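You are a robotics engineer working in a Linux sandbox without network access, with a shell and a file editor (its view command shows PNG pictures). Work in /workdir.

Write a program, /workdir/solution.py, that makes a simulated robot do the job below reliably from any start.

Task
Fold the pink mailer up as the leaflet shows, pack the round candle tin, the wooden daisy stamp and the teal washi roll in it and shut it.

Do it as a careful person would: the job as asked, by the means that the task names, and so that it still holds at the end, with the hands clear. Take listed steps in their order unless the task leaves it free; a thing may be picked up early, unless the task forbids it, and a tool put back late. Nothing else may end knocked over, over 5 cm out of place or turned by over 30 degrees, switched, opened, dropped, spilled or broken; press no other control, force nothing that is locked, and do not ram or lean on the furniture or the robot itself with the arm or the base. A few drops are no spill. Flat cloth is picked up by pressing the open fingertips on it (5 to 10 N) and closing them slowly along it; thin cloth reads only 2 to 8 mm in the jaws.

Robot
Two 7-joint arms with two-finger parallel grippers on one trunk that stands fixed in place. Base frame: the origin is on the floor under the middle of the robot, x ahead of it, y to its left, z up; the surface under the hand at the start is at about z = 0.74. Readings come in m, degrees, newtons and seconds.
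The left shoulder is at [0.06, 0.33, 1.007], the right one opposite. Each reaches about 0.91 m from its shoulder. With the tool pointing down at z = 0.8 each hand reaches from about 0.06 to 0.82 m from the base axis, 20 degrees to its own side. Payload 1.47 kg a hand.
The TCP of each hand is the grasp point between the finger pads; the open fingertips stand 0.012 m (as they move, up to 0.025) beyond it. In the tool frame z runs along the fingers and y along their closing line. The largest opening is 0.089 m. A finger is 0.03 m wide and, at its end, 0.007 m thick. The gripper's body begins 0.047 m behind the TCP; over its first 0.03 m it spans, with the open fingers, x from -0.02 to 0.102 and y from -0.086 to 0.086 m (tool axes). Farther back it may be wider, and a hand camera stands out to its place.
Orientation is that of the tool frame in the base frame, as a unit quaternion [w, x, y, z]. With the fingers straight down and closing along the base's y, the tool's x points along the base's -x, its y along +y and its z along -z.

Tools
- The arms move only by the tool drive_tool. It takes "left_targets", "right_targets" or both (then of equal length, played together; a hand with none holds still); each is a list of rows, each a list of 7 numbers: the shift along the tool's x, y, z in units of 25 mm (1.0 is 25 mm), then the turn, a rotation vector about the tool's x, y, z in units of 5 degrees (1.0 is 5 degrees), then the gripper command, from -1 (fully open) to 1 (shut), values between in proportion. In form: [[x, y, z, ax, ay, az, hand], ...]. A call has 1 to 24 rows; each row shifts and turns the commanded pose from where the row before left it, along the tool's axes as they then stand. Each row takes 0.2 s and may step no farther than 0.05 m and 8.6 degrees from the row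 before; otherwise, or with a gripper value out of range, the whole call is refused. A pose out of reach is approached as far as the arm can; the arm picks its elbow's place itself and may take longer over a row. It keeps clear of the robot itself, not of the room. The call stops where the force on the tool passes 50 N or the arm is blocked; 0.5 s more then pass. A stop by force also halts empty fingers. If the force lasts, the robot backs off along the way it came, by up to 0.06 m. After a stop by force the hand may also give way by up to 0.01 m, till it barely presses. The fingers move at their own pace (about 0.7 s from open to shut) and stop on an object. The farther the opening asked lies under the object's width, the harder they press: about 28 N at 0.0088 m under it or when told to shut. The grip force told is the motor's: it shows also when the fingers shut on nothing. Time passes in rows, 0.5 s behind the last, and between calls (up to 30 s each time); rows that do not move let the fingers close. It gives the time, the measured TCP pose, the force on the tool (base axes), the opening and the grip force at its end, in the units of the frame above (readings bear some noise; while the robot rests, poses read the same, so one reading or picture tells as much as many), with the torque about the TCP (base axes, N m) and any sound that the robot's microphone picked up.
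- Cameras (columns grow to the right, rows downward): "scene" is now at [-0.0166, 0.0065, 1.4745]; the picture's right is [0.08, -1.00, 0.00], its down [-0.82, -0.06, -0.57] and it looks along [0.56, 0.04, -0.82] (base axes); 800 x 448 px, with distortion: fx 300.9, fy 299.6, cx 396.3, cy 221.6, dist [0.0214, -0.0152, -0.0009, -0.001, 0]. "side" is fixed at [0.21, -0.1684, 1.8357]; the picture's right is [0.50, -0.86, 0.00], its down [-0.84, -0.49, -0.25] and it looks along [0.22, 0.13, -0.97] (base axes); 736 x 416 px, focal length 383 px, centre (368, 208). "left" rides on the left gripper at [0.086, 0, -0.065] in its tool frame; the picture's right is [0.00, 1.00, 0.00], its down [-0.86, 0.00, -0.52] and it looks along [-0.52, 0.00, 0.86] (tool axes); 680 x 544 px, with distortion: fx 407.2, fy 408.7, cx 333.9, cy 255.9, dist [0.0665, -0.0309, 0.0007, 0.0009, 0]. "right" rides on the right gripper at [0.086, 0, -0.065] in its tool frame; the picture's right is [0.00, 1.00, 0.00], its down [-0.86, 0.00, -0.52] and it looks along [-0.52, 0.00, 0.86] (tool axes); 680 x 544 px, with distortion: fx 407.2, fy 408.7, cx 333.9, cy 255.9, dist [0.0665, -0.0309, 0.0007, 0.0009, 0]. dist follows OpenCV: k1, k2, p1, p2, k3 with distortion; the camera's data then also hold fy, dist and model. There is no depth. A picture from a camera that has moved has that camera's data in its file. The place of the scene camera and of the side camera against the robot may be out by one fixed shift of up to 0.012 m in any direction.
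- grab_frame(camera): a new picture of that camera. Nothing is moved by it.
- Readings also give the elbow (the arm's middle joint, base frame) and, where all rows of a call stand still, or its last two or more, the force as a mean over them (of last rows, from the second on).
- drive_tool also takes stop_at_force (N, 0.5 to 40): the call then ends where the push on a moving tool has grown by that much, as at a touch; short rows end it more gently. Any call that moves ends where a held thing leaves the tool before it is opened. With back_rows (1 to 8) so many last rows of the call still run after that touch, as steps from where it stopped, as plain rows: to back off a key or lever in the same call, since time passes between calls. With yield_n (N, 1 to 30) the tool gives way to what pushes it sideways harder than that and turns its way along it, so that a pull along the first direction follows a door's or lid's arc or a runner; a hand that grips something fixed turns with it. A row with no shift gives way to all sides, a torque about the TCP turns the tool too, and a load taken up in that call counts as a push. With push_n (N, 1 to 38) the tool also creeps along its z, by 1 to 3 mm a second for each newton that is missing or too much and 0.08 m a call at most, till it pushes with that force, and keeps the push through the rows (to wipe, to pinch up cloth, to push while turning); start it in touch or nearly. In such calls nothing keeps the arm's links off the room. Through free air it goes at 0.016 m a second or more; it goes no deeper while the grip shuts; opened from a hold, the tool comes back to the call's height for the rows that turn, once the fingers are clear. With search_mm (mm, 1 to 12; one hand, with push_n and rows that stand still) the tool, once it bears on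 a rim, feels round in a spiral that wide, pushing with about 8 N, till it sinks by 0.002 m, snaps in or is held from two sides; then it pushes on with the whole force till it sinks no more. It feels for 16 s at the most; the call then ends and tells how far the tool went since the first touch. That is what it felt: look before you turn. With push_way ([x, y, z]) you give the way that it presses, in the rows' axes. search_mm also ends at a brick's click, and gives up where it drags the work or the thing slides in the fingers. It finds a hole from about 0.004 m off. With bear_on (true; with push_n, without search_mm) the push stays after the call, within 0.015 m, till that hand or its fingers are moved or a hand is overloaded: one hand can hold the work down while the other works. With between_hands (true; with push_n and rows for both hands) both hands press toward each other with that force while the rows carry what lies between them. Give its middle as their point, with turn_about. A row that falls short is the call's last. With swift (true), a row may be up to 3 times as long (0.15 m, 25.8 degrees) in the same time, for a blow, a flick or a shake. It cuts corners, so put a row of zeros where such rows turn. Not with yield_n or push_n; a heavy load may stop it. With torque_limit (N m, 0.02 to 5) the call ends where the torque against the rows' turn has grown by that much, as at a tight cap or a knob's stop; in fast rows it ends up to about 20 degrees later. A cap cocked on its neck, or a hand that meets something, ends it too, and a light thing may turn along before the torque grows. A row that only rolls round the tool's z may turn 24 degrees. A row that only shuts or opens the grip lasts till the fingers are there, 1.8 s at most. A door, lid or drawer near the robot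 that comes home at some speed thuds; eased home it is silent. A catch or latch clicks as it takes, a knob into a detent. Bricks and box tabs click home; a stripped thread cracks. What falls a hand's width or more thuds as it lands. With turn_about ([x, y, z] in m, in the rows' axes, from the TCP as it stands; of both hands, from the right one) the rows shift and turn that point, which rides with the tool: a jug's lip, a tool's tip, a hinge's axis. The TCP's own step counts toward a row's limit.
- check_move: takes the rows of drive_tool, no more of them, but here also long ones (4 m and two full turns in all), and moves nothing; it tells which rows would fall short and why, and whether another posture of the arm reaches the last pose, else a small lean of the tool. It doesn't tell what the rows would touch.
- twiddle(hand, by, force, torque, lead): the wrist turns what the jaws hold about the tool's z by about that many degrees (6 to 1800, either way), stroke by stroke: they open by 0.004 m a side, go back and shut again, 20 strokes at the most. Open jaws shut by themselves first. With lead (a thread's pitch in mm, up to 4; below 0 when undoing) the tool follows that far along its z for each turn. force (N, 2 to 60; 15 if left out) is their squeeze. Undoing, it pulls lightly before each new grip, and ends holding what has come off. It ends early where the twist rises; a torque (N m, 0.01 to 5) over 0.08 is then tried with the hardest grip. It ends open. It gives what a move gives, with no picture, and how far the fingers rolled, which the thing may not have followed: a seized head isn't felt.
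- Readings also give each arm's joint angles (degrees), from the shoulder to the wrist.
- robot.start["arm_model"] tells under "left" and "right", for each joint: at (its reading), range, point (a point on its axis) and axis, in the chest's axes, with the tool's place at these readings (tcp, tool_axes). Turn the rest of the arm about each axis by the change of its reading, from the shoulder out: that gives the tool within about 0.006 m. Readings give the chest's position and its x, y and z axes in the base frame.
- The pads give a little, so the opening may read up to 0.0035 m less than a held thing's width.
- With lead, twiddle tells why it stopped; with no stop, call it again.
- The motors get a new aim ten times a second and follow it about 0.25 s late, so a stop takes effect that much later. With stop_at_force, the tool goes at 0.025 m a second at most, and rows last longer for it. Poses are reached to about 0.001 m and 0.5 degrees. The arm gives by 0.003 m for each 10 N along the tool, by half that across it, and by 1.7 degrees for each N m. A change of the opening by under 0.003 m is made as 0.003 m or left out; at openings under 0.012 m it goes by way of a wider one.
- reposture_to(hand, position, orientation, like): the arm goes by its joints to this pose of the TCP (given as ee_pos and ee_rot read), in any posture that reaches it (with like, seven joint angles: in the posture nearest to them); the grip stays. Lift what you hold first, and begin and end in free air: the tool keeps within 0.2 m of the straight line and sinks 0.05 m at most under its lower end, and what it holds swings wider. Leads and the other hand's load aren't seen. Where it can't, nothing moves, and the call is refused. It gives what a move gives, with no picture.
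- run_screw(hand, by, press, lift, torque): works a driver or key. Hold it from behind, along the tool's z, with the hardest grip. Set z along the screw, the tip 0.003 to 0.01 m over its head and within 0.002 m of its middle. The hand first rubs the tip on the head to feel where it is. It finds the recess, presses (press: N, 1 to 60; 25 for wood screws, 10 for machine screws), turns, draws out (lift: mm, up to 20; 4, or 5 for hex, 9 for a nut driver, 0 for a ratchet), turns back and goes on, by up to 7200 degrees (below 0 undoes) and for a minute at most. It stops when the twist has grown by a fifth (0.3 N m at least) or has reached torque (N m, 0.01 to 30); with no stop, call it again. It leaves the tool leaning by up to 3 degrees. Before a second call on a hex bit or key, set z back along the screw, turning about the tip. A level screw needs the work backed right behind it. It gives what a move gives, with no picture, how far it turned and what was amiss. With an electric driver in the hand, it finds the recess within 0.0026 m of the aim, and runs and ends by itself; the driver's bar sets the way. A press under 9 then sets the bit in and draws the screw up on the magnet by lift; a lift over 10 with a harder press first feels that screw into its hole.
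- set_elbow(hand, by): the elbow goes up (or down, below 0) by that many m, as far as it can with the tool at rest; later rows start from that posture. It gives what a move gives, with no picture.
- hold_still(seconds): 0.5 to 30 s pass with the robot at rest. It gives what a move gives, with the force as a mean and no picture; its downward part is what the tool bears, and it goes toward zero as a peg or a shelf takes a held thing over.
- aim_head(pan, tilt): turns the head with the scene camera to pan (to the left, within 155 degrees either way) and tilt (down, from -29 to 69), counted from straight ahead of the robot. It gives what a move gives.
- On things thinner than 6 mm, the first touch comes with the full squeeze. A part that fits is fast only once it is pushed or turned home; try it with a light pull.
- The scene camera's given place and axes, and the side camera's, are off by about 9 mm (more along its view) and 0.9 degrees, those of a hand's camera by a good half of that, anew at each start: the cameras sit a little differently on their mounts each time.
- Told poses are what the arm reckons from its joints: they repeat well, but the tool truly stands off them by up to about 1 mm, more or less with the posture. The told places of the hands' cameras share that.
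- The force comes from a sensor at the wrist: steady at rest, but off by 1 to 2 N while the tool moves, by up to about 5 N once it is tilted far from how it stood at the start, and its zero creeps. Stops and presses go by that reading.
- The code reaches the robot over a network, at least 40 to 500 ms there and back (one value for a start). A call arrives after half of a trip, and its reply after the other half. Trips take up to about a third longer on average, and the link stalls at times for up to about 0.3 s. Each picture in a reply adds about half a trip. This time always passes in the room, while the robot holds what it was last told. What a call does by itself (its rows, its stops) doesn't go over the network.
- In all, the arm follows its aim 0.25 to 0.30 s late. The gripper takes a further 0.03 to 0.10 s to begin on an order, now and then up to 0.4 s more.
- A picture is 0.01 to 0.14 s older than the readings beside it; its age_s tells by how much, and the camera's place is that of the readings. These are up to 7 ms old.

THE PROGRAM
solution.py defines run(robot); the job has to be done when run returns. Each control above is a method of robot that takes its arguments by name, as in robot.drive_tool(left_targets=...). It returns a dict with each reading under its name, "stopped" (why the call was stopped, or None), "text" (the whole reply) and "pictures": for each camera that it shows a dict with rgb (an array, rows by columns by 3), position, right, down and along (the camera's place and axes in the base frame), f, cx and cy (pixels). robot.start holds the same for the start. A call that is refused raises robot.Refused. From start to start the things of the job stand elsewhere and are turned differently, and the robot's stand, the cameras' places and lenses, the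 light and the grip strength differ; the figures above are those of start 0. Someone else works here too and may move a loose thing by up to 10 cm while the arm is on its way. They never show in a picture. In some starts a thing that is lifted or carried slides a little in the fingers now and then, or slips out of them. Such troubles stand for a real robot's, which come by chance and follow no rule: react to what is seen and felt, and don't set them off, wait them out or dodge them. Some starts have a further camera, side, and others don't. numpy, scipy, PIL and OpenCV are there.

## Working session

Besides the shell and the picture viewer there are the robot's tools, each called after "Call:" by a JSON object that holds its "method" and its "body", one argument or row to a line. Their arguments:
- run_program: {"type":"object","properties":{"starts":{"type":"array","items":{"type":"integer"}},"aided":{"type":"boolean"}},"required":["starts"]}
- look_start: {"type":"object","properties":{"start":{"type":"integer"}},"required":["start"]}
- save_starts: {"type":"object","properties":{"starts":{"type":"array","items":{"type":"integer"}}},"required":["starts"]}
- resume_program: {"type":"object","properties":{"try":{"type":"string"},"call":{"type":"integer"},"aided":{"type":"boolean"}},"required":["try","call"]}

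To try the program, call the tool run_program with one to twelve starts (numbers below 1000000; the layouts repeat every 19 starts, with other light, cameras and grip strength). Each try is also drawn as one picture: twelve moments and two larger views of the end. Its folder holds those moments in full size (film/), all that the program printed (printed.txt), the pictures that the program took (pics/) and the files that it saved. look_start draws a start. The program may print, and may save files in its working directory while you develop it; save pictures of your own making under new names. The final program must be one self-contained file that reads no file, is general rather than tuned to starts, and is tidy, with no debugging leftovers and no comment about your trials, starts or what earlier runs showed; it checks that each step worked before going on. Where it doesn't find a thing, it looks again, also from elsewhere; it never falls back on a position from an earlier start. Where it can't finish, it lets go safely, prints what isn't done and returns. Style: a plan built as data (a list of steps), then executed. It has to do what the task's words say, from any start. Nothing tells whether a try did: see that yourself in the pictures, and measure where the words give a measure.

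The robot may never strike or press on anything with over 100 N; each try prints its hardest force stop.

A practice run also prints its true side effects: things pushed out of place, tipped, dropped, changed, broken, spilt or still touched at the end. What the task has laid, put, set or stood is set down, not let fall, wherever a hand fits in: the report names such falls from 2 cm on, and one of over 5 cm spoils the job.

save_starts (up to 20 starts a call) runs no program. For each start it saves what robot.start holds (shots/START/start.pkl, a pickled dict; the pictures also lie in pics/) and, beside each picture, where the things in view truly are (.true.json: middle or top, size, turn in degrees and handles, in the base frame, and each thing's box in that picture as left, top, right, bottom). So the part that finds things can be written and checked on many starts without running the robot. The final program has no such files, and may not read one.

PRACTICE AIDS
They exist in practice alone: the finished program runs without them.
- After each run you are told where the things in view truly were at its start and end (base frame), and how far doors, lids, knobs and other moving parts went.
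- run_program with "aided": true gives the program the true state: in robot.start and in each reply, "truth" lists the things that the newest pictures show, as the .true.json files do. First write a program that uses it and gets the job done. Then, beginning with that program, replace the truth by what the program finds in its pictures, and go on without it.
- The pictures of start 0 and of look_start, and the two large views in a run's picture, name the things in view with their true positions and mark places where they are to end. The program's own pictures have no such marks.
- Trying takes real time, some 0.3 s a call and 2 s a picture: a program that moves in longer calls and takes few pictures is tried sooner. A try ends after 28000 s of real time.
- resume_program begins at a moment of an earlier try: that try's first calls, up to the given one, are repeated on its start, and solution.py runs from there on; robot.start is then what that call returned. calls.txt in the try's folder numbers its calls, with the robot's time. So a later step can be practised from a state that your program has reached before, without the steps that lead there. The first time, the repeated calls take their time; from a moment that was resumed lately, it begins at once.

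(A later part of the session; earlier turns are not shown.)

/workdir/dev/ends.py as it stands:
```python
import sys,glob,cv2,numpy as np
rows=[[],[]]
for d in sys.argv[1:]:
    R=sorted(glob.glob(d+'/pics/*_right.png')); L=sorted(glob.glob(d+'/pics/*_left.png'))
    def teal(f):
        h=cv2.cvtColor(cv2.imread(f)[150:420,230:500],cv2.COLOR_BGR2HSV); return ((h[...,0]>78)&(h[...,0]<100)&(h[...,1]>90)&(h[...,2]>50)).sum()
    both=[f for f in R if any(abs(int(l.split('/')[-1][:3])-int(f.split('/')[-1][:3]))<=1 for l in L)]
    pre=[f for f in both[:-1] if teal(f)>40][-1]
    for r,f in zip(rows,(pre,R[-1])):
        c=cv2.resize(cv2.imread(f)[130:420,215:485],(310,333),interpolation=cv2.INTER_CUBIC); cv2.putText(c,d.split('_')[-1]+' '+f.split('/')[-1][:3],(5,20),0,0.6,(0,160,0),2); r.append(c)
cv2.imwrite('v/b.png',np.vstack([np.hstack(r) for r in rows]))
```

View /workdir/v/b.png

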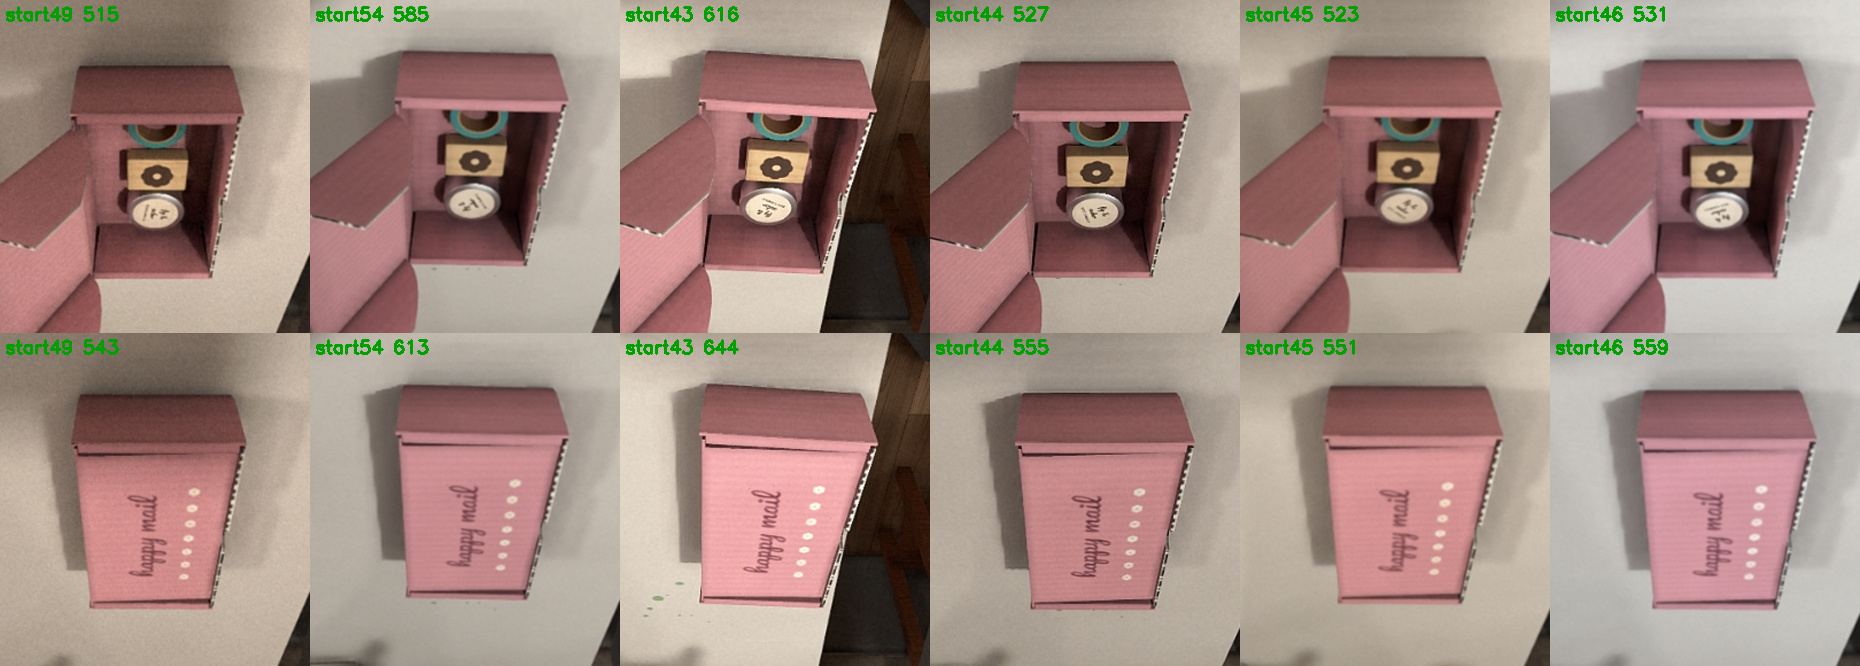

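Call:
{"method": "run_program", "body": {
  "starts": [47,48,50,51,52,53]
}}

```text
start 47: the program ran to its end; ended at 975 s after 544 calls; force stops 0; side effects: none; picture: runs/123_start47/film.png
truly, at the start (base frame, m): pink mailer middle [0.549, 0.147, 0.741], turned 51.0 degrees; round candle tin middle [0.352, -0.011, 0.751], turned -62.0 degrees; pink mailer inside top [0.546, 0.149, 0.743], turned 51.0 degrees; wooden daisy stamp middle [0.468, 0.546, 0.749], turned -15.0 degrees; washi roll middle [0.454, -0.148, 0.748], turned -155.0 degrees; washi roll middle [0.42, 0.46, 0.748], turned 0.0 degrees; pink mailer left inner wall middle [0.428, -0.002, 0.741], turned to 0.0 degrees (shut 90.0, open 0.0); pink mailer left wall top middle [0.448, 0.023, 0.741], turned to 0.0 degrees (shut 90.0, open 0.0); pink mailer right lid wing middle [0.485, 0.338, 0.741], turned to 0.0 degrees (shut 90.0, open 0.0); pink mailer tuck flap middle [0.355, 0.304, 0.741], turned to -0.0 degrees (shut 90.0, open 0.0); pink mailer left outer wall middle [0.469, 0.048, 0.741], turned to -0.0 degrees (shut 90.0, open 0.0); pink mailer lid middle [0.418, 0.253, 0.741], turned to -0.0 degrees (shut 90.0, open 0.0); pink mailer left back ear middle [0.408, 0.107, 0.741], turned to 0.0 degrees (shut 90.0, open 0.0); pink mailer left front ear middle [0.539, 0.0, 0.741], turned to -0.0 degrees (shut 90.0, open 0.0); pink mailer right back ear middle [0.559, 0.293, 0.741], turned to 0.0 degrees (shut 90.0, open 0.0); pink mailer back wall middle [0.483, 0.201, 0.741], turned to -0.0 degrees (shut 90.0, open 0.0)
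truly, at the end (base frame, m): pink mailer middle [0.501, 0.018, 0.741], turned -91.0 degrees; round candle tin middle [0.499, 0.068, 0.754], turned -34.0 degrees; pink mailer inside top [0.505, 0.018, 0.743], turned -91.0 degrees; washi roll middle [0.497, -0.033, 0.751], turned 132.0 degrees; pink mailer right wall top middle [0.499, -0.078, 0.8], turned to 88.3 degrees (shut 90.0, open 0.0); pink mailer left wall top middle [0.503, 0.113, 0.799], turned to 93.3 degrees (shut 90.0, open 0.0); pink mailer right lid wing middle [0.499, -0.07, 0.776], turned to 88.9 degrees (shut 90.0, open 0.0); pink mailer right outer wall middle [0.499, -0.081, 0.771], turned to 89.5 degrees (shut 90.0, open 0.0); pink mailer left lid wing middle [0.503, 0.105, 0.776], turned to 89.6 degrees (shut 90.0, open 0.0); pink mailer left outer wall middle [0.503, 0.116, 0.771], turned to 89.5 degrees (shut 90.0, open 0.0); pink mailer right back ear middle [0.53, -0.078, 0.769], turned to 89.5 degrees (shut 90.0, open 0.0); pink mailer right inner wall middle [0.499, -0.074, 0.771], turned to 90.9 degrees (shut 90.0, open 0.0); pink mailer left inner wall middle [0.503, 0.109, 0.771], turned to 85.9 degrees (shut 90.0, open 0.0); pink mailer left back ear middle [0.534, 0.112, 0.769], turned to 89.5 degrees (shut 90.0, open 0.0); pink mailer left front ear middle [0.471, 0.113, 0.77], turned to 89.5 degrees (shut 90.0, open 0.0); pink mailer right front ear middle [0.467, -0.077, 0.77], turned to 89.5 degrees (shut 90.0, open 0.0)
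truly, parts that move: pink mailer left inner wall turns from 90 (shut) to 0 (open) degrees: 0 at the start, 0 to 108.9 on the way, 85.9 at the end; pink mailer left wall top turns from 90 (shut) to 0 (open) degrees: 0 at the start, 0 to 100 on the way, 93.3 at the end; pink mailer right lid wing turns from 90 (shut) to 0 (open) degrees: 0 at the start, 0 to 172 on the way, 88.9 at the end; pink mailer tuck flap turns from 90 (shut) to 0 (open) degrees: -0 at the start, -0 to 108.4 on the way, 88.4 at the end; pink mailer left outer wall turns from 90 (shut) to 0 (open) degrees: -0 at the start, -0 to 90.4 on the way, 89.5 at the end; pink mailer lid turns from 90 (shut) to 0 (open) degrees: -0 at the start, -65.2 to 91.1 on the way, 91.1 at the end; pink mailer left back ear turns from 90 (shut) to 0 (open) degrees: 0 at the start, -66 to 162.3 on the way, 89.5 at the end; pink mailer left front ear turns from 90 (shut) to 0 (open) degrees: -0 at the start, -76.9 to 163.1 on the way, 89.5 at the end
The mailer is packed and shut.

start 48: the program ran to its end; ended at 920 s after 492 calls; force stops 0; side effects: none; picture: runs/123_start48/film.png
truly, at the start (base frame, m): pink mailer middle [0.484, -0.014, 0.741], turned -90.0 degrees; round candle tin middle [0.559, -0.463, 0.751], turned 125.0 degrees; pink mailer inside top [0.488, -0.014, 0.743], turned -90.0 degrees; wooden daisy stamp middle [0.558, 0.318, 0.749], turned 98.0 degrees; washi roll middle [0.74, -0.199, 0.748], turned 161.0 degrees; pink mailer left wall top middle [0.483, 0.146, 0.741], turned to 0.0 degrees (shut 90.0, open 0.0); pink mailer left inner wall middle [0.483, 0.178, 0.741], turned to 0.0 degrees (shut 90.0, open 0.0); pink mailer left outer wall middle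 [0.483, 0.114, 0.741], turned to -0.0 degrees (shut 90.0, open 0.0); pink mailer left front ear middle [0.399, 0.106, 0.741], turned to -0.0 degrees (shut 90.0, open 0.0); washi roll middle [0.47, 0.26, 0.748], turned 0.0 degrees; pink mailer left back ear middle [0.567, 0.106, 0.741], turned to 0.0 degrees (shut 90.0, open 0.0); pink mailer front wall middle [0.399, -0.014, 0.741], turned to 0.0 degrees (shut 90.0, open 0.0); pink mailer back wall middle [0.569, -0.013, 0.741], turned to -0.0 degrees (shut 90.0, open 0.0); pink mailer left lid wing middle [0.654, 0.095, 0.741], turned to 0.0 degrees (shut 90.0, open 0.0); pink mailer right inner wall middle [0.485, -0.205, 0.741], turned to 0.0 degrees (shut 90.0, open 0.0); pink mailer right front ear middle [0.4, -0.134, 0.741], turned to -0.0 degrees (shut 90.0, open 0.0)
truly, at the end (base frame, m): pink mailer middle [0.494, -0.07, 0.741], turned -90.0 degrees; round candle tin middle [0.491, -0.022, 0.754], turned 65.0 degrees; pink mailer inside top [0.498, -0.07, 0.743], turned -90.0 degrees; wooden daisy stamp middle [0.49, -0.072, 0.752], turned 179.0 degrees; washi roll middle [0.491, -0.123, 0.751], turned 147.0 degrees; pink mailer left wall top middle [0.494, 0.025, 0.8], turned to 90.2 degrees (shut 90.0, open 0.0); pink mailer right wall top middle [0.493, -0.165, 0.799], turned to 93.6 degrees (shut 90.0, open 0.0); pink mailer right lid wing middle [0.494, -0.157, 0.776], turned to 89.6 degrees (shut 90.0, open 0.0); pink mailer left lid wing middle [0.495, 0.017, 0.776], turned to 89.7 degrees (shut 90.0, open 0.0); pink mailer left outer wall middle [0.494, 0.028, 0.771], turned to 89.5 degrees (shut 90.0, open 0.0); pink mailer right outer wall middle [0.493, -0.169, 0.771], turned to 89.5 degrees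 (shut 90.0, open 0.0); pink mailer right back ear middle [0.524, -0.165, 0.769], turned to 89.5 degrees (shut 90.0, open 0.0); pink mailer left back ear middle [0.525, 0.025, 0.769], turned to 89.5 degrees (shut 90.0, open 0.0); pink mailer left inner wall middle [0.494, 0.021, 0.771], turned to 89.1 degrees (shut 90.0, open 0.0); pink mailer right inner wall middle [0.493, -0.162, 0.771], turned to 85.7 degrees (shut 90.0, open 0.0); pink mailer left front ear middle [0.462, 0.025, 0.769], turned to 89.5 degrees (shut 90.0, open 0.0)
truly, parts that move: pink mailer left wall top turns from 90 (shut) to 0 (open) degrees: 0 at the start, 0 to 99.2 on the way, 90.2 at the end; pink mailer left inner wall turns from 90 (shut) to 0 (open) degrees: 0 at the start, 0 to 110 on the way, 89.1 at the end; pink mailer left outer wall turns from 90 (shut) to 0 (open) degrees: -0 at the start, -0 to 90.4 on the way, 89.5 at the end; pink mailer left front ear turns from 90 (shut) to 0 (open) degrees: -0 at the start, -78 to 164.3 on the way, 89.5 at the end; pink mailer left back ear turns from 90 (shut) to 0 (open) degrees: 0 at the start, -66.9 to 162.6 on the way, 89.5 at the end; pink mailer front wall turns from 90 (shut) to 0 (open) degrees: 0 at the start, 0 to 161.3 on the way, 89.3 at the end; pink mailer back wall turns from 90 (shut) to 0 (open) degrees: -0 at the start, -0 to 157.4 on the way, 91 at the end; pink mailer left lid wing turns from 90 (shut) to 0 (open) degrees: 0 at the start, 0 to 172 on the way, 89.7 at the end
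The mailer is packed and shut.

start 50: the program ran to its end; ended at 949 s after 538 calls; force stops 0; side effects: none; picture: runs/123_start50/film.png
truly, at the start (base frame, m): pink mailer middle [0.524, 0.017, 0.741], turned -133.0 degrees; round candle tin middle [0.505, -0.231, 0.751], turned 132.0 degrees; pink mailer inside top [0.527, 0.015, 0.743], turned -133.0 degrees; wooden daisy stamp middle [0.542, 0.431, 0.749], turned 28.0 degrees; washi roll middle [0.613, -0.27, 0.748], turned -155.0 degrees; pink mailer left front ear middle [0.543, 0.162, 0.741], turned to -0.0 degrees (shut 90.0, open 0.0); pink mailer front wall middle [0.461, 0.075, 0.741], turned to 0.0 degrees (shut 90.0, open 0.0); pink mailer right inner wall middle [0.394, -0.124, 0.741], turned to 0.0 degrees (shut 90.0, open 0.0); pink mailer right wall top middle [0.415, -0.1, 0.741], turned to 0.0 degrees (shut 90.0, open 0.0); pink mailer right back ear middle [0.504, -0.128, 0.741], turned to 0.0 degrees (shut 90.0, open 0.0); pink mailer right outer wall middle [0.437, -0.076, 0.741], turned to -0.0 degrees (shut 90.0, open 0.0); pink mailer left outer wall middle [0.61, 0.111, 0.741], turned to -0.0 degrees (shut 90.0, open 0.0); pink mailer right lid wing middle [0.575, -0.178, 0.741], turned to 0.0 degrees (shut 90.0, open 0.0); pink mailer right front ear middle [0.38, -0.014, 0.741], turned to -0.0 degrees (shut 90.0, open 0.0); pink mailer left wall top middle [0.632, 0.135, 0.741], turned to 0.0 degrees (shut 90.0, open 0.0); pink mailer left inner wall middle [0.654, 0.158, 0.741], turned to 0.0 degrees (shut 90.0, open 0.0)
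truly, at the end (base frame, m): pink mailer middle [0.497, 0.012, 0.741], turned -91.0 degrees; round candle tin middle [0.495, 0.061, 0.754], turned 101.0 degrees; pink mailer inside top [0.501, 0.012, 0.743], turned -91.0 degrees; wooden daisy stamp middle [0.494, 0.015, 0.752], turned -2.0 degrees; washi roll middle [0.493, -0.041, 0.751], turned -177.0 degrees; pink mailer right wall top middle [0.495, -0.083, 0.799], turned to 90.5 degrees (shut 90.0, open 0.0); pink mailer left wall top middle [0.5, 0.108, 0.799], turned to 91.5 degrees (shut 90.0, open 0.0); pink mailer right lid wing middle [0.495, -0.075, 0.776], turned to 88.9 degrees (shut 90.0, open 0.0); pink mailer right outer wall middle [0.495, -0.086, 0.771], turned to 89.5 degrees (shut 90.0, open 0.0); pink mailer left lid wing middle [0.5, 0.1, 0.776], turned to 88.9 degrees (shut 90.0, open 0.0); pink mailer right back ear middle [0.526, -0.083, 0.769], turned to 89.5 degrees (shut 90.0, open 0.0); pink mailer left outer wall middle [0.5, 0.111, 0.771], turned to 89.5 degrees (shut 90.0, open 0.0); pink mailer right inner wall middle [0.495, -0.079, 0.771], turned to 88.8 degrees (shut 90.0, open 0.0); pink mailer left inner wall middle [0.5, 0.104, 0.771], turned to 87.8 degrees (shut 90.0, open 0.0); pink mailer left back ear middle [0.531, 0.107, 0.769], turned to 89.5 degrees (shut 90.0, open 0.0); pink mailer right front ear middle [0.463, -0.082, 0.77], turned to 89.5 degrees (shut 90.0, open 0.0)
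truly, parts that move: pink mailer left front ear turns from 90 (shut) to 0 (open) degrees: -0 at the start, -73.5 to 161.4 on the way, 89.5 at the end; pink mailer front wall turns from 90 (shut) to 0 (open) degrees: 0 at the start, 0 to 159.7 on the way, 89.2 at the end; pink mailer right inner wall turns from 90 (shut) to 0 (open) degrees: 0 at the start, 0 to 109.9 on the way, 88.8 at the end; pink mailer right wall top turns from 90 (shut) to 0 (open) degrees: 0 at the start, 0 to 93.6 on the way, 90.5 at the end; pink mailer right back ear turns from 90 (shut) to 0 (open) degrees: 0 at the start, -66.3 to 157.3 on the way, 89.5 at the end; pink mailer right outer wall turns from 90 (shut) to 0 (open) degrees: -0 at the start, -0 to 90.4 on the way, 89.5 at the end; pink mailer left outer wall turns from 90 (shut) to 0 (open) degrees: -0 at the start, -0 to 90.4 on the way, 89.5 at the end; pink mailer right lid wing turns from 90 (shut) to 0 (open) degrees: 0 at the start, 0 to 172 on the way, 88.9 at the end
fold in the right front ear: not so yet
The mailer is packed and shut.

start 51: the program ran to its end; ended at 896 s after 485 calls; force stops 0; side effects: none; picture: runs/123_start51/film.png
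truly, at the start (base frame, m): pink mailer middle [0.463, -0.062, 0.741], turned -90.0 degrees; round candle tin middle [0.562, -0.467, 0.751], turned 81.0 degrees; pink mailer inside top [0.467, -0.062, 0.743], turned -90.0 degrees; wooden daisy stamp middle [0.63, 0.256, 0.749], turned 46.0 degrees; washi roll middle [0.709, -0.289, 0.748], turned 30.0 degrees; pink mailer left wall top middle [0.464, 0.098, 0.741], turned to 0.0 degrees (shut 90.0, open 0.0); pink mailer left inner wall middle [0.465, 0.13, 0.741], turned to 0.0 degrees (shut 90.0, open 0.0); pink mailer left outer wall middle [0.464, 0.066, 0.741], turned to -0.0 degrees (shut 90.0, open 0.0); pink mailer left front ear middle [0.38, 0.059, 0.741], turned to -0.0 degrees (shut 90.0, open 0.0); pink mailer left back ear middle [0.548, 0.058, 0.741], turned to 0.0 degrees (shut 90.0, open 0.0); washi roll middle [0.47, 0.26, 0.748], turned 0.0 degrees; pink mailer front wall middle [0.378, -0.061, 0.741], turned to -0.0 degrees (shut 90.0, open 0.0); pink mailer left lid wing middle [0.634, 0.045, 0.741], turned to 0.0 degrees (shut 90.0, open 0.0); pink mailer back wall middle [0.549, -0.062, 0.741], turned to -0.0 degrees (shut 90.0, open 0.0); pink mailer lid middle [0.633, -0.063, 0.741], turned to -0.0 degrees (shut 90.0, open 0.0); pink mailer right outer wall middle [0.462, -0.189, 0.741], turned to -0.0 degrees (shut 90.0, open 0.0)
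truly, at the end (base frame, m): pink mailer middle [0.492, -0.074, 0.741], turned -90.0 degrees; round candle tin middle [0.488, -0.023, 0.754], turned 6.0 degrees; pink mailer inside top [0.496, -0.074, 0.743], turned -90.0 degrees; wooden daisy stamp middle [0.488, -0.072, 0.752], turned 179.0 degrees; washi roll middle [0.486, -0.125, 0.751], turned 15.0 degrees; pink mailer right wall top middle [0.491, -0.169, 0.799], turned to 93.5 degrees (shut 90.0, open 0.0); pink mailer left wall top middle [0.493, 0.022, 0.8], turned to 88.2 degrees (shut 90.0, open 0.0); pink mailer right lid wing middle [0.492, -0.161, 0.776], turned to 89.6 degrees (shut 90.0, open 0.0); pink mailer right outer wall middle [0.491, -0.172, 0.771], turned to 89.5 degrees (shut 90.0, open 0.0); pink mailer left lid wing middle [0.493, 0.014, 0.776], turned to 89.1 degrees (shut 90.0, open 0.0); pink mailer left outer wall middle [0.493, 0.025, 0.771], turned to 89.5 degrees (shut 90.0, open 0.0); pink mailer right back ear middle [0.522, -0.169, 0.769], turned to 89.5 degrees (shut 90.0, open 0.0); pink mailer left inner wall middle [0.493, 0.018, 0.771], turned to 91.1 degrees (shut 90.0, open 0.0); pink mailer right inner wall middle [0.491, -0.165, 0.771], turned to 85.8 degrees (shut 90.0, open 0.0); pink mailer left back ear middle [0.524, 0.021, 0.769], turned to 89.5 degrees (shut 90.0, open 0.0); pink mailer right front ear middle [0.459, -0.168, 0.769], turned to 89.5 degrees (shut 90.0, open 0.0)
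truly, parts that move: pink mailer left wall top turns from 90 (shut) to 0 (open) degrees: 0 at the start, 0 to 99.3 on the way, 88.2 at the end; pink mailer left inner wall turns from 90 (shut) to 0 (open) degrees: 0 at the start, 0 to 102.3 on the way, 91.1 at the end; pink mailer left outer wall turns from 90 (shut) to 0 (open) degrees: -0 at the start, -0 to 90.4 on the way, 89.5 at the end; pink mailer left front ear turns from 90 (shut) to 0 (open) degrees: -0 at the start, -74.8 to 160.8 on the way, 89.5 at the end; pink mailer left back ear turns from 90 (shut) to 0 (open) degrees: 0 at the start, -64 to 158.7 on the way, 89.5 at the end; pink mailer front wall turns from 90 (shut) to 0 (open) degrees: -0 at the start, -0 to 160.1 on the way, 89.3 at the end; pink mailer left lid wing turns from 90 (shut) to 0 (open) degrees: 0 at the start, 0 to 172 on the way, 89.1 at the end; pink mailer back wall turns from 90 (shut) to 0 (open) degrees: -0 at the start, -0 to 156.5 on the way, 91.1 at the end
The mailer is packed and shut.

start 52: the program ran to its end; ended at 952 s after 525 calls; force stops 0; side effects: none; picture: runs/123_start52/film.png
truly, at the start (base frame, m): pink mailer middle [0.481, -0.044, 0.741], turned -124.0 degrees; round candle tin middle [0.475, -0.315, 0.751], turned -46.0 degrees; pink mailer inside top [0.485, -0.047, 0.743], turned -124.0 degrees; wooden daisy stamp middle [0.417, 0.154, 0.749], turned 101.0 degrees; washi roll middle [0.583, -0.313, 0.748], turned -174.0 degrees; pink mailer right inner wall middle [0.375, -0.204, 0.741], turned to 0.0 degrees (shut 90.0, open 0.0); pink mailer right wall top middle [0.393, -0.177, 0.741], turned to 0.0 degrees (shut 90.0, open 0.0); pink mailer right outer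 wall middle [0.411, -0.15, 0.741], turned to -0.0 degrees (shut 90.0, open 0.0); pink mailer right back ear middle [0.485, -0.191, 0.741], turned to 0.0 degrees (shut 90.0, open 0.0); pink mailer front wall middle [0.411, 0.003, 0.741], turned to 0.0 degrees (shut 90.0, open 0.0); pink mailer left front ear middle [0.478, 0.102, 0.741], turned to -0.0 degrees (shut 90.0, open 0.0); pink mailer right front ear middle [0.345, -0.097, 0.741], turned to -0.0 degrees (shut 90.0, open 0.0); pink mailer right lid wing middle [0.563, -0.229, 0.741], turned to 0.0 degrees (shut 90.0, open 0.0); pink mailer left outer wall middle [0.552, 0.062, 0.741], turned to -0.0 degrees (shut 90.0, open 0.0); pink mailer left wall top middle [0.57, 0.089, 0.741], turned to 0.0 degrees (shut 90.0, open 0.0); pink mailer back wall middle [0.553, -0.092, 0.741], turned to -0.0 degrees (shut 90.0, open 0.0)
truly, at the end (base frame, m): pink mailer middle [0.492, -0.067, 0.741], turned -89.0 degrees; round candle tin middle [0.488, -0.018, 0.754], turned -89.0 degrees; pink mailer inside top [0.496, -0.067, 0.743], turned -89.0 degrees; wooden daisy stamp middle [0.488, -0.066, 0.752], turned -179.0 degrees; washi roll middle [0.49, -0.12, 0.751], turned 142.0 degrees; pink mailer right wall top middle [0.494, -0.162, 0.799], turned to 93.5 degrees (shut 90.0, open 0.0); pink mailer left wall top middle [0.491, 0.028, 0.799], turned to 93.7 degrees (shut 90.0, open 0.0); pink mailer right lid wing middle [0.494, -0.155, 0.776], turned to 89.4 degrees (shut 90.0, open 0.0); pink mailer right outer wall middle [0.494, -0.166, 0.771], turned to 89.5 degrees (shut 90.0, open 0.0); pink mailer left lid wing middle [0.491, 0.02, 0.776], turned to 89.4 degrees (shut 90.0, open 0.0); pink mailer left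 outer wall middle [0.491, 0.031, 0.771], turned to 89.5 degrees (shut 90.0, open 0.0); pink mailer right inner wall middle [0.494, -0.159, 0.771], turned to 85.8 degrees (shut 90.0, open 0.0); pink mailer right back ear middle [0.525, -0.162, 0.769], turned to 89.5 degrees (shut 90.0, open 0.0); pink mailer left back ear middle [0.522, 0.028, 0.769], turned to 89.5 degrees (shut 90.0, open 0.0); pink mailer left inner wall middle [0.491, 0.024, 0.771], turned to 85.6 degrees (shut 90.0, open 0.0); pink mailer right front ear middle [0.462, -0.163, 0.77], turned to 89.5 degrees (shut 90.0, open 0.0)
truly, parts that move: pink mailer right inner wall turns from 90 (shut) to 0 (open) degrees: 0 at the start, 0 to 109.6 on the way, 85.8 at the end; pink mailer right wall top turns from 90 (shut) to 0 (open) degrees: 0 at the start, 0 to 98.3 on the way, 93.5 at the end; pink mailer right outer wall turns from 90 (shut) to 0 (open) degrees: -0 at the start, -0 to 90.4 on the way, 89.5 at the end; pink mailer right back ear turns from 90 (shut) to 0 (open) degrees: 0 at the start, -67.4 to 158 on the way, 89.5 at the end; pink mailer front wall turns from 90 (shut) to 0 (open) degrees: 0 at the start, 0 to 160.4 on the way, 89.2 at the end; pink mailer left front ear turns from 90 (shut) to 0 (open) degrees: -0 at the start, -75.6 to 163.9 on the way, 89.5 at the end; pink mailer right front ear turns from 90 (shut) to 0 (open) degrees: -0 at the start, -75.6 to 156.5 on the way, 89.5 at the end; pink mailer right lid wing turns from 90 (shut) to 0 (open) degrees: 0 at the start, 0 to 172 on the way, 89.4 at the end
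The mailer is packed and shut.

start 53: the program ran to its end; ended at 994 s after 514 calls; force stops 0; side effects: none; picture: runs/123_start53/film.png
truly, at the start (base frame, m): pink mailer middle [0.546, 0.126, 0.741], turned -87.0 degrees; round candle tin middle [0.84, -0.039, 0.751], turned 75.0 degrees; pink mailer inside top [0.55, 0.126, 0.743], turned -87.0 degrees; wooden daisy stamp middle [0.56, 0.546, 0.749], turned 143.0 degrees; washi roll middle [0.562, -0.23, 0.748], turned -161.0 degrees; pink mailer left front ear middle [0.455, 0.24, 0.741], turned to -0.0 degrees (shut 90.0, open 0.0); pink mailer left outer wall middle [0.538, 0.253, 0.741], turned to -0.0 degrees (shut 90.0, open 0.0); pink mailer left wall top middle [0.536, 0.285, 0.741], turned to 0.0 degrees (shut 90.0, open 0.0); pink mailer left inner wall middle [0.534, 0.317, 0.741], turned to 0.0 degrees (shut 90.0, open 0.0); pink mailer front wall middle [0.461, 0.121, 0.741], turned to -0.0 degrees (shut 90.0, open 0.0); pink mailer left back ear middle [0.623, 0.251, 0.741], turned to 0.0 degrees (shut 90.0, open 0.0); washi roll middle [0.57, 0.41, 0.748], turned 0.0 degrees; pink mailer back wall middle [0.632, 0.131, 0.741], turned to -0.0 degrees (shut 90.0, open 0.0); pink mailer right front ear middle [0.469, 0.001, 0.741], turned to -0.0 degrees (shut 90.0, open 0.0); pink mailer left lid wing middle [0.71, 0.244, 0.741], turned to 0.0 degrees (shut 90.0, open 0.0); pink mailer right inner wall middle [0.558, -0.065, 0.741], turned to 0.0 degrees (shut 90.0, open 0.0)
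truly, at the end (base frame, m): pink mailer middle [0.531, -0.001, 0.741], turned -90.0 degrees; round candle tin middle [0.529, 0.049, 0.754], turned 15.0 degrees; pink mailer inside top [0.535, -0.001, 0.743], turned -90.0 degrees; wooden daisy stamp middle [0.528, 0.0, 0.752], turned 180.0 degrees; washi roll middle [0.529, -0.054, 0.751], turned 140.0 degrees; pink mailer right wall top middle [0.53, -0.096, 0.8], turned to 83.5 degrees (shut 90.0, open 0.0); pink mailer left wall top middle [0.532, 0.094, 0.799], turned to 93.6 degrees (shut 90.0, open 0.0); pink mailer right lid wing middle [0.531, -0.088, 0.776], turned to 89.7 degrees (shut 90.0, open 0.0); pink mailer right outer wall middle [0.53, -0.1, 0.771], turned to 89.6 degrees (shut 90.0, open 0.0); pink mailer left lid wing middle [0.532, 0.086, 0.776], turned to 89.9 degrees (shut 90.0, open 0.0); pink mailer left outer wall middle [0.532, 0.097, 0.771], turned to 89.5 degrees (shut 90.0, open 0.0); pink mailer right inner wall middle [0.53, -0.093, 0.772], turned to 95.7 degrees (shut 90.0, open 0.0); pink mailer right back ear middle [0.561, -0.097, 0.769], turned to 89.5 degrees (shut 90.0, open 0.0); pink mailer left back ear middle [0.563, 0.094, 0.769], turned to 89.5 degrees (shut 90.0, open 0.0); pink mailer left inner wall middle [0.532, 0.09, 0.771], turned to 85.7 degrees (shut 90.0, open 0.0); pink mailer right front ear middle [0.498, -0.096, 0.77], turned to 89.5 degrees (shut 90.0, open 0.0)
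truly, parts that move: pink mailer left front ear turns from 90 (shut) to 0 (open) degrees: -0 at the start, -72.8 to 159.5 on the way, 89.5 at the end; pink mailer left outer wall turns from 90 (shut) to 0 (open) degrees: -0 at the start, -0 to 90.4 on the way, 89.5 at the end; pink mailer left wall top turns from 90 (shut) to 0 (open) degrees: 0 at the start, 0 to 99.3 on the way, 93.6 at the end; pink mailer left inner wall turns from 90 (shut) to 0 (open) degrees: 0 at the start, 0 to 108.5 on the way, 85.7 at the end; pink mailer front wall turns from 90 (shut) to 0 (open) degrees: -0 at the start, -0 to 159.7 on the way, 89.2 at the end; pink mailer left back ear turns from 90 (shut) to 0 (open) degrees: 0 at the start, -65.3 to 166.2 on the way, 89.5 at the end; pink mailer back wall turns from 90 (shut) to 0 (open) degrees: -0 at the start, -0 to 156.8 on the way, 91.2 at the end; pink mailer right front ear turns from 90 (shut) to 0 (open) degrees: -0 at the start, -72.8 to 154.6 on the way, 89.5 at the end
The mailer is packed and shut.
```

```bash
cd /workdir; python3 dev/ends.py runs/123_start{47,48,50,51,52,53}; cmp solution.py runs/123_start47/solution.py && cmp solution.py runs/122_start49/solution.py && echo same
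```

```text
same
```

View /workdir/v/b.png

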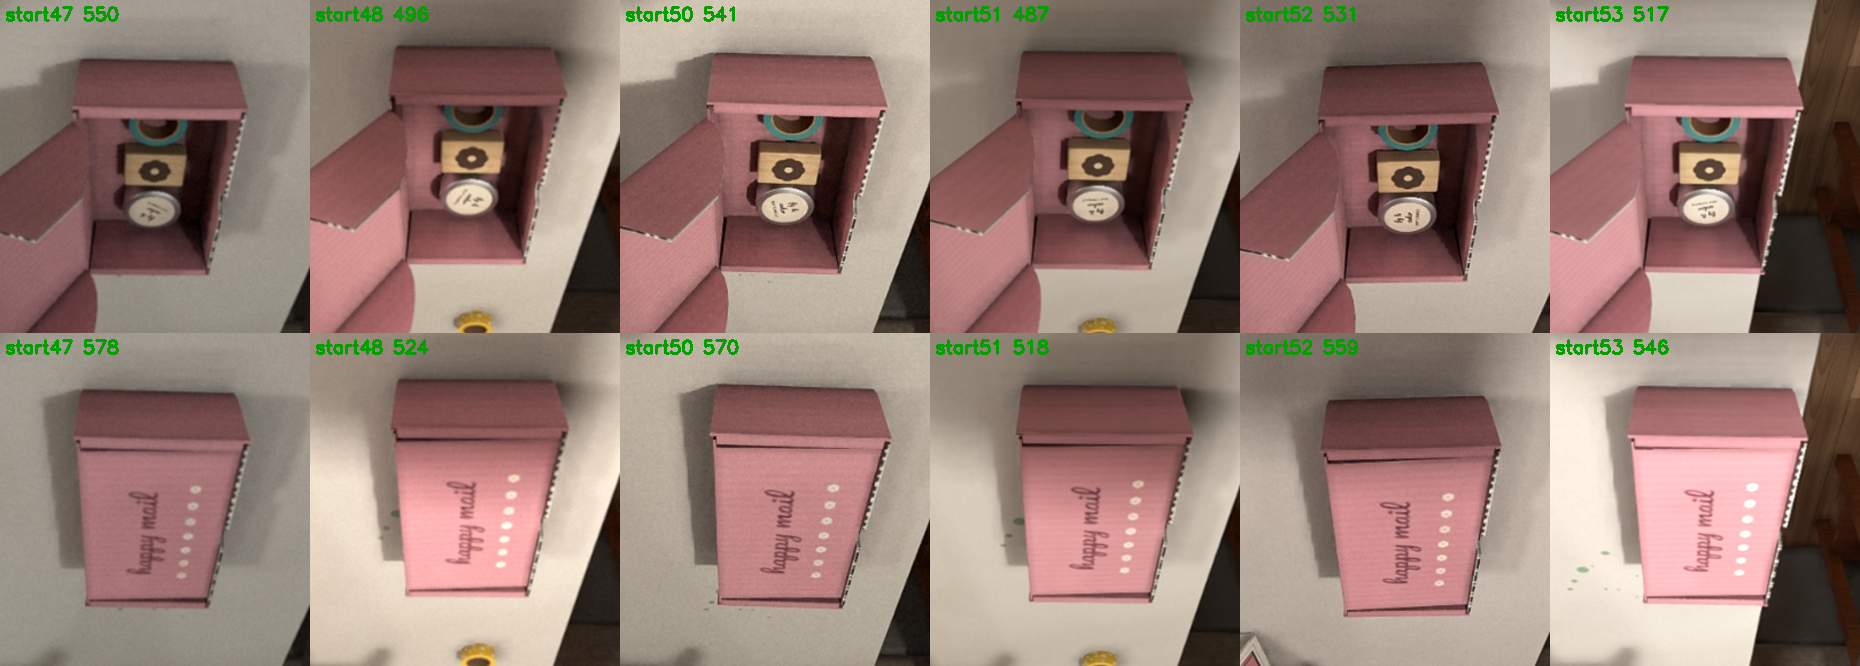

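```bash
cd /workdir && wc -l solution.py && python3 -c "import ast;ast.parse(open('solution.py').read());print('parses')" && grep -nE "open\(|pickle|np\.load|imread|imwrite|\.save\(|truth" solution.py | head; grep -nE "^(import|from) " solution.py; grep -n "^def run" solution.py
```

```text
1732 solution.py
parses
7:import re
8:from collections import Counter, namedtuple
10:import cv2
11:import numpy as np
12:from scipy.spatial import cKDTree
13:from scipy.spatial.transform import Rotation
1727:def run(robot):
```

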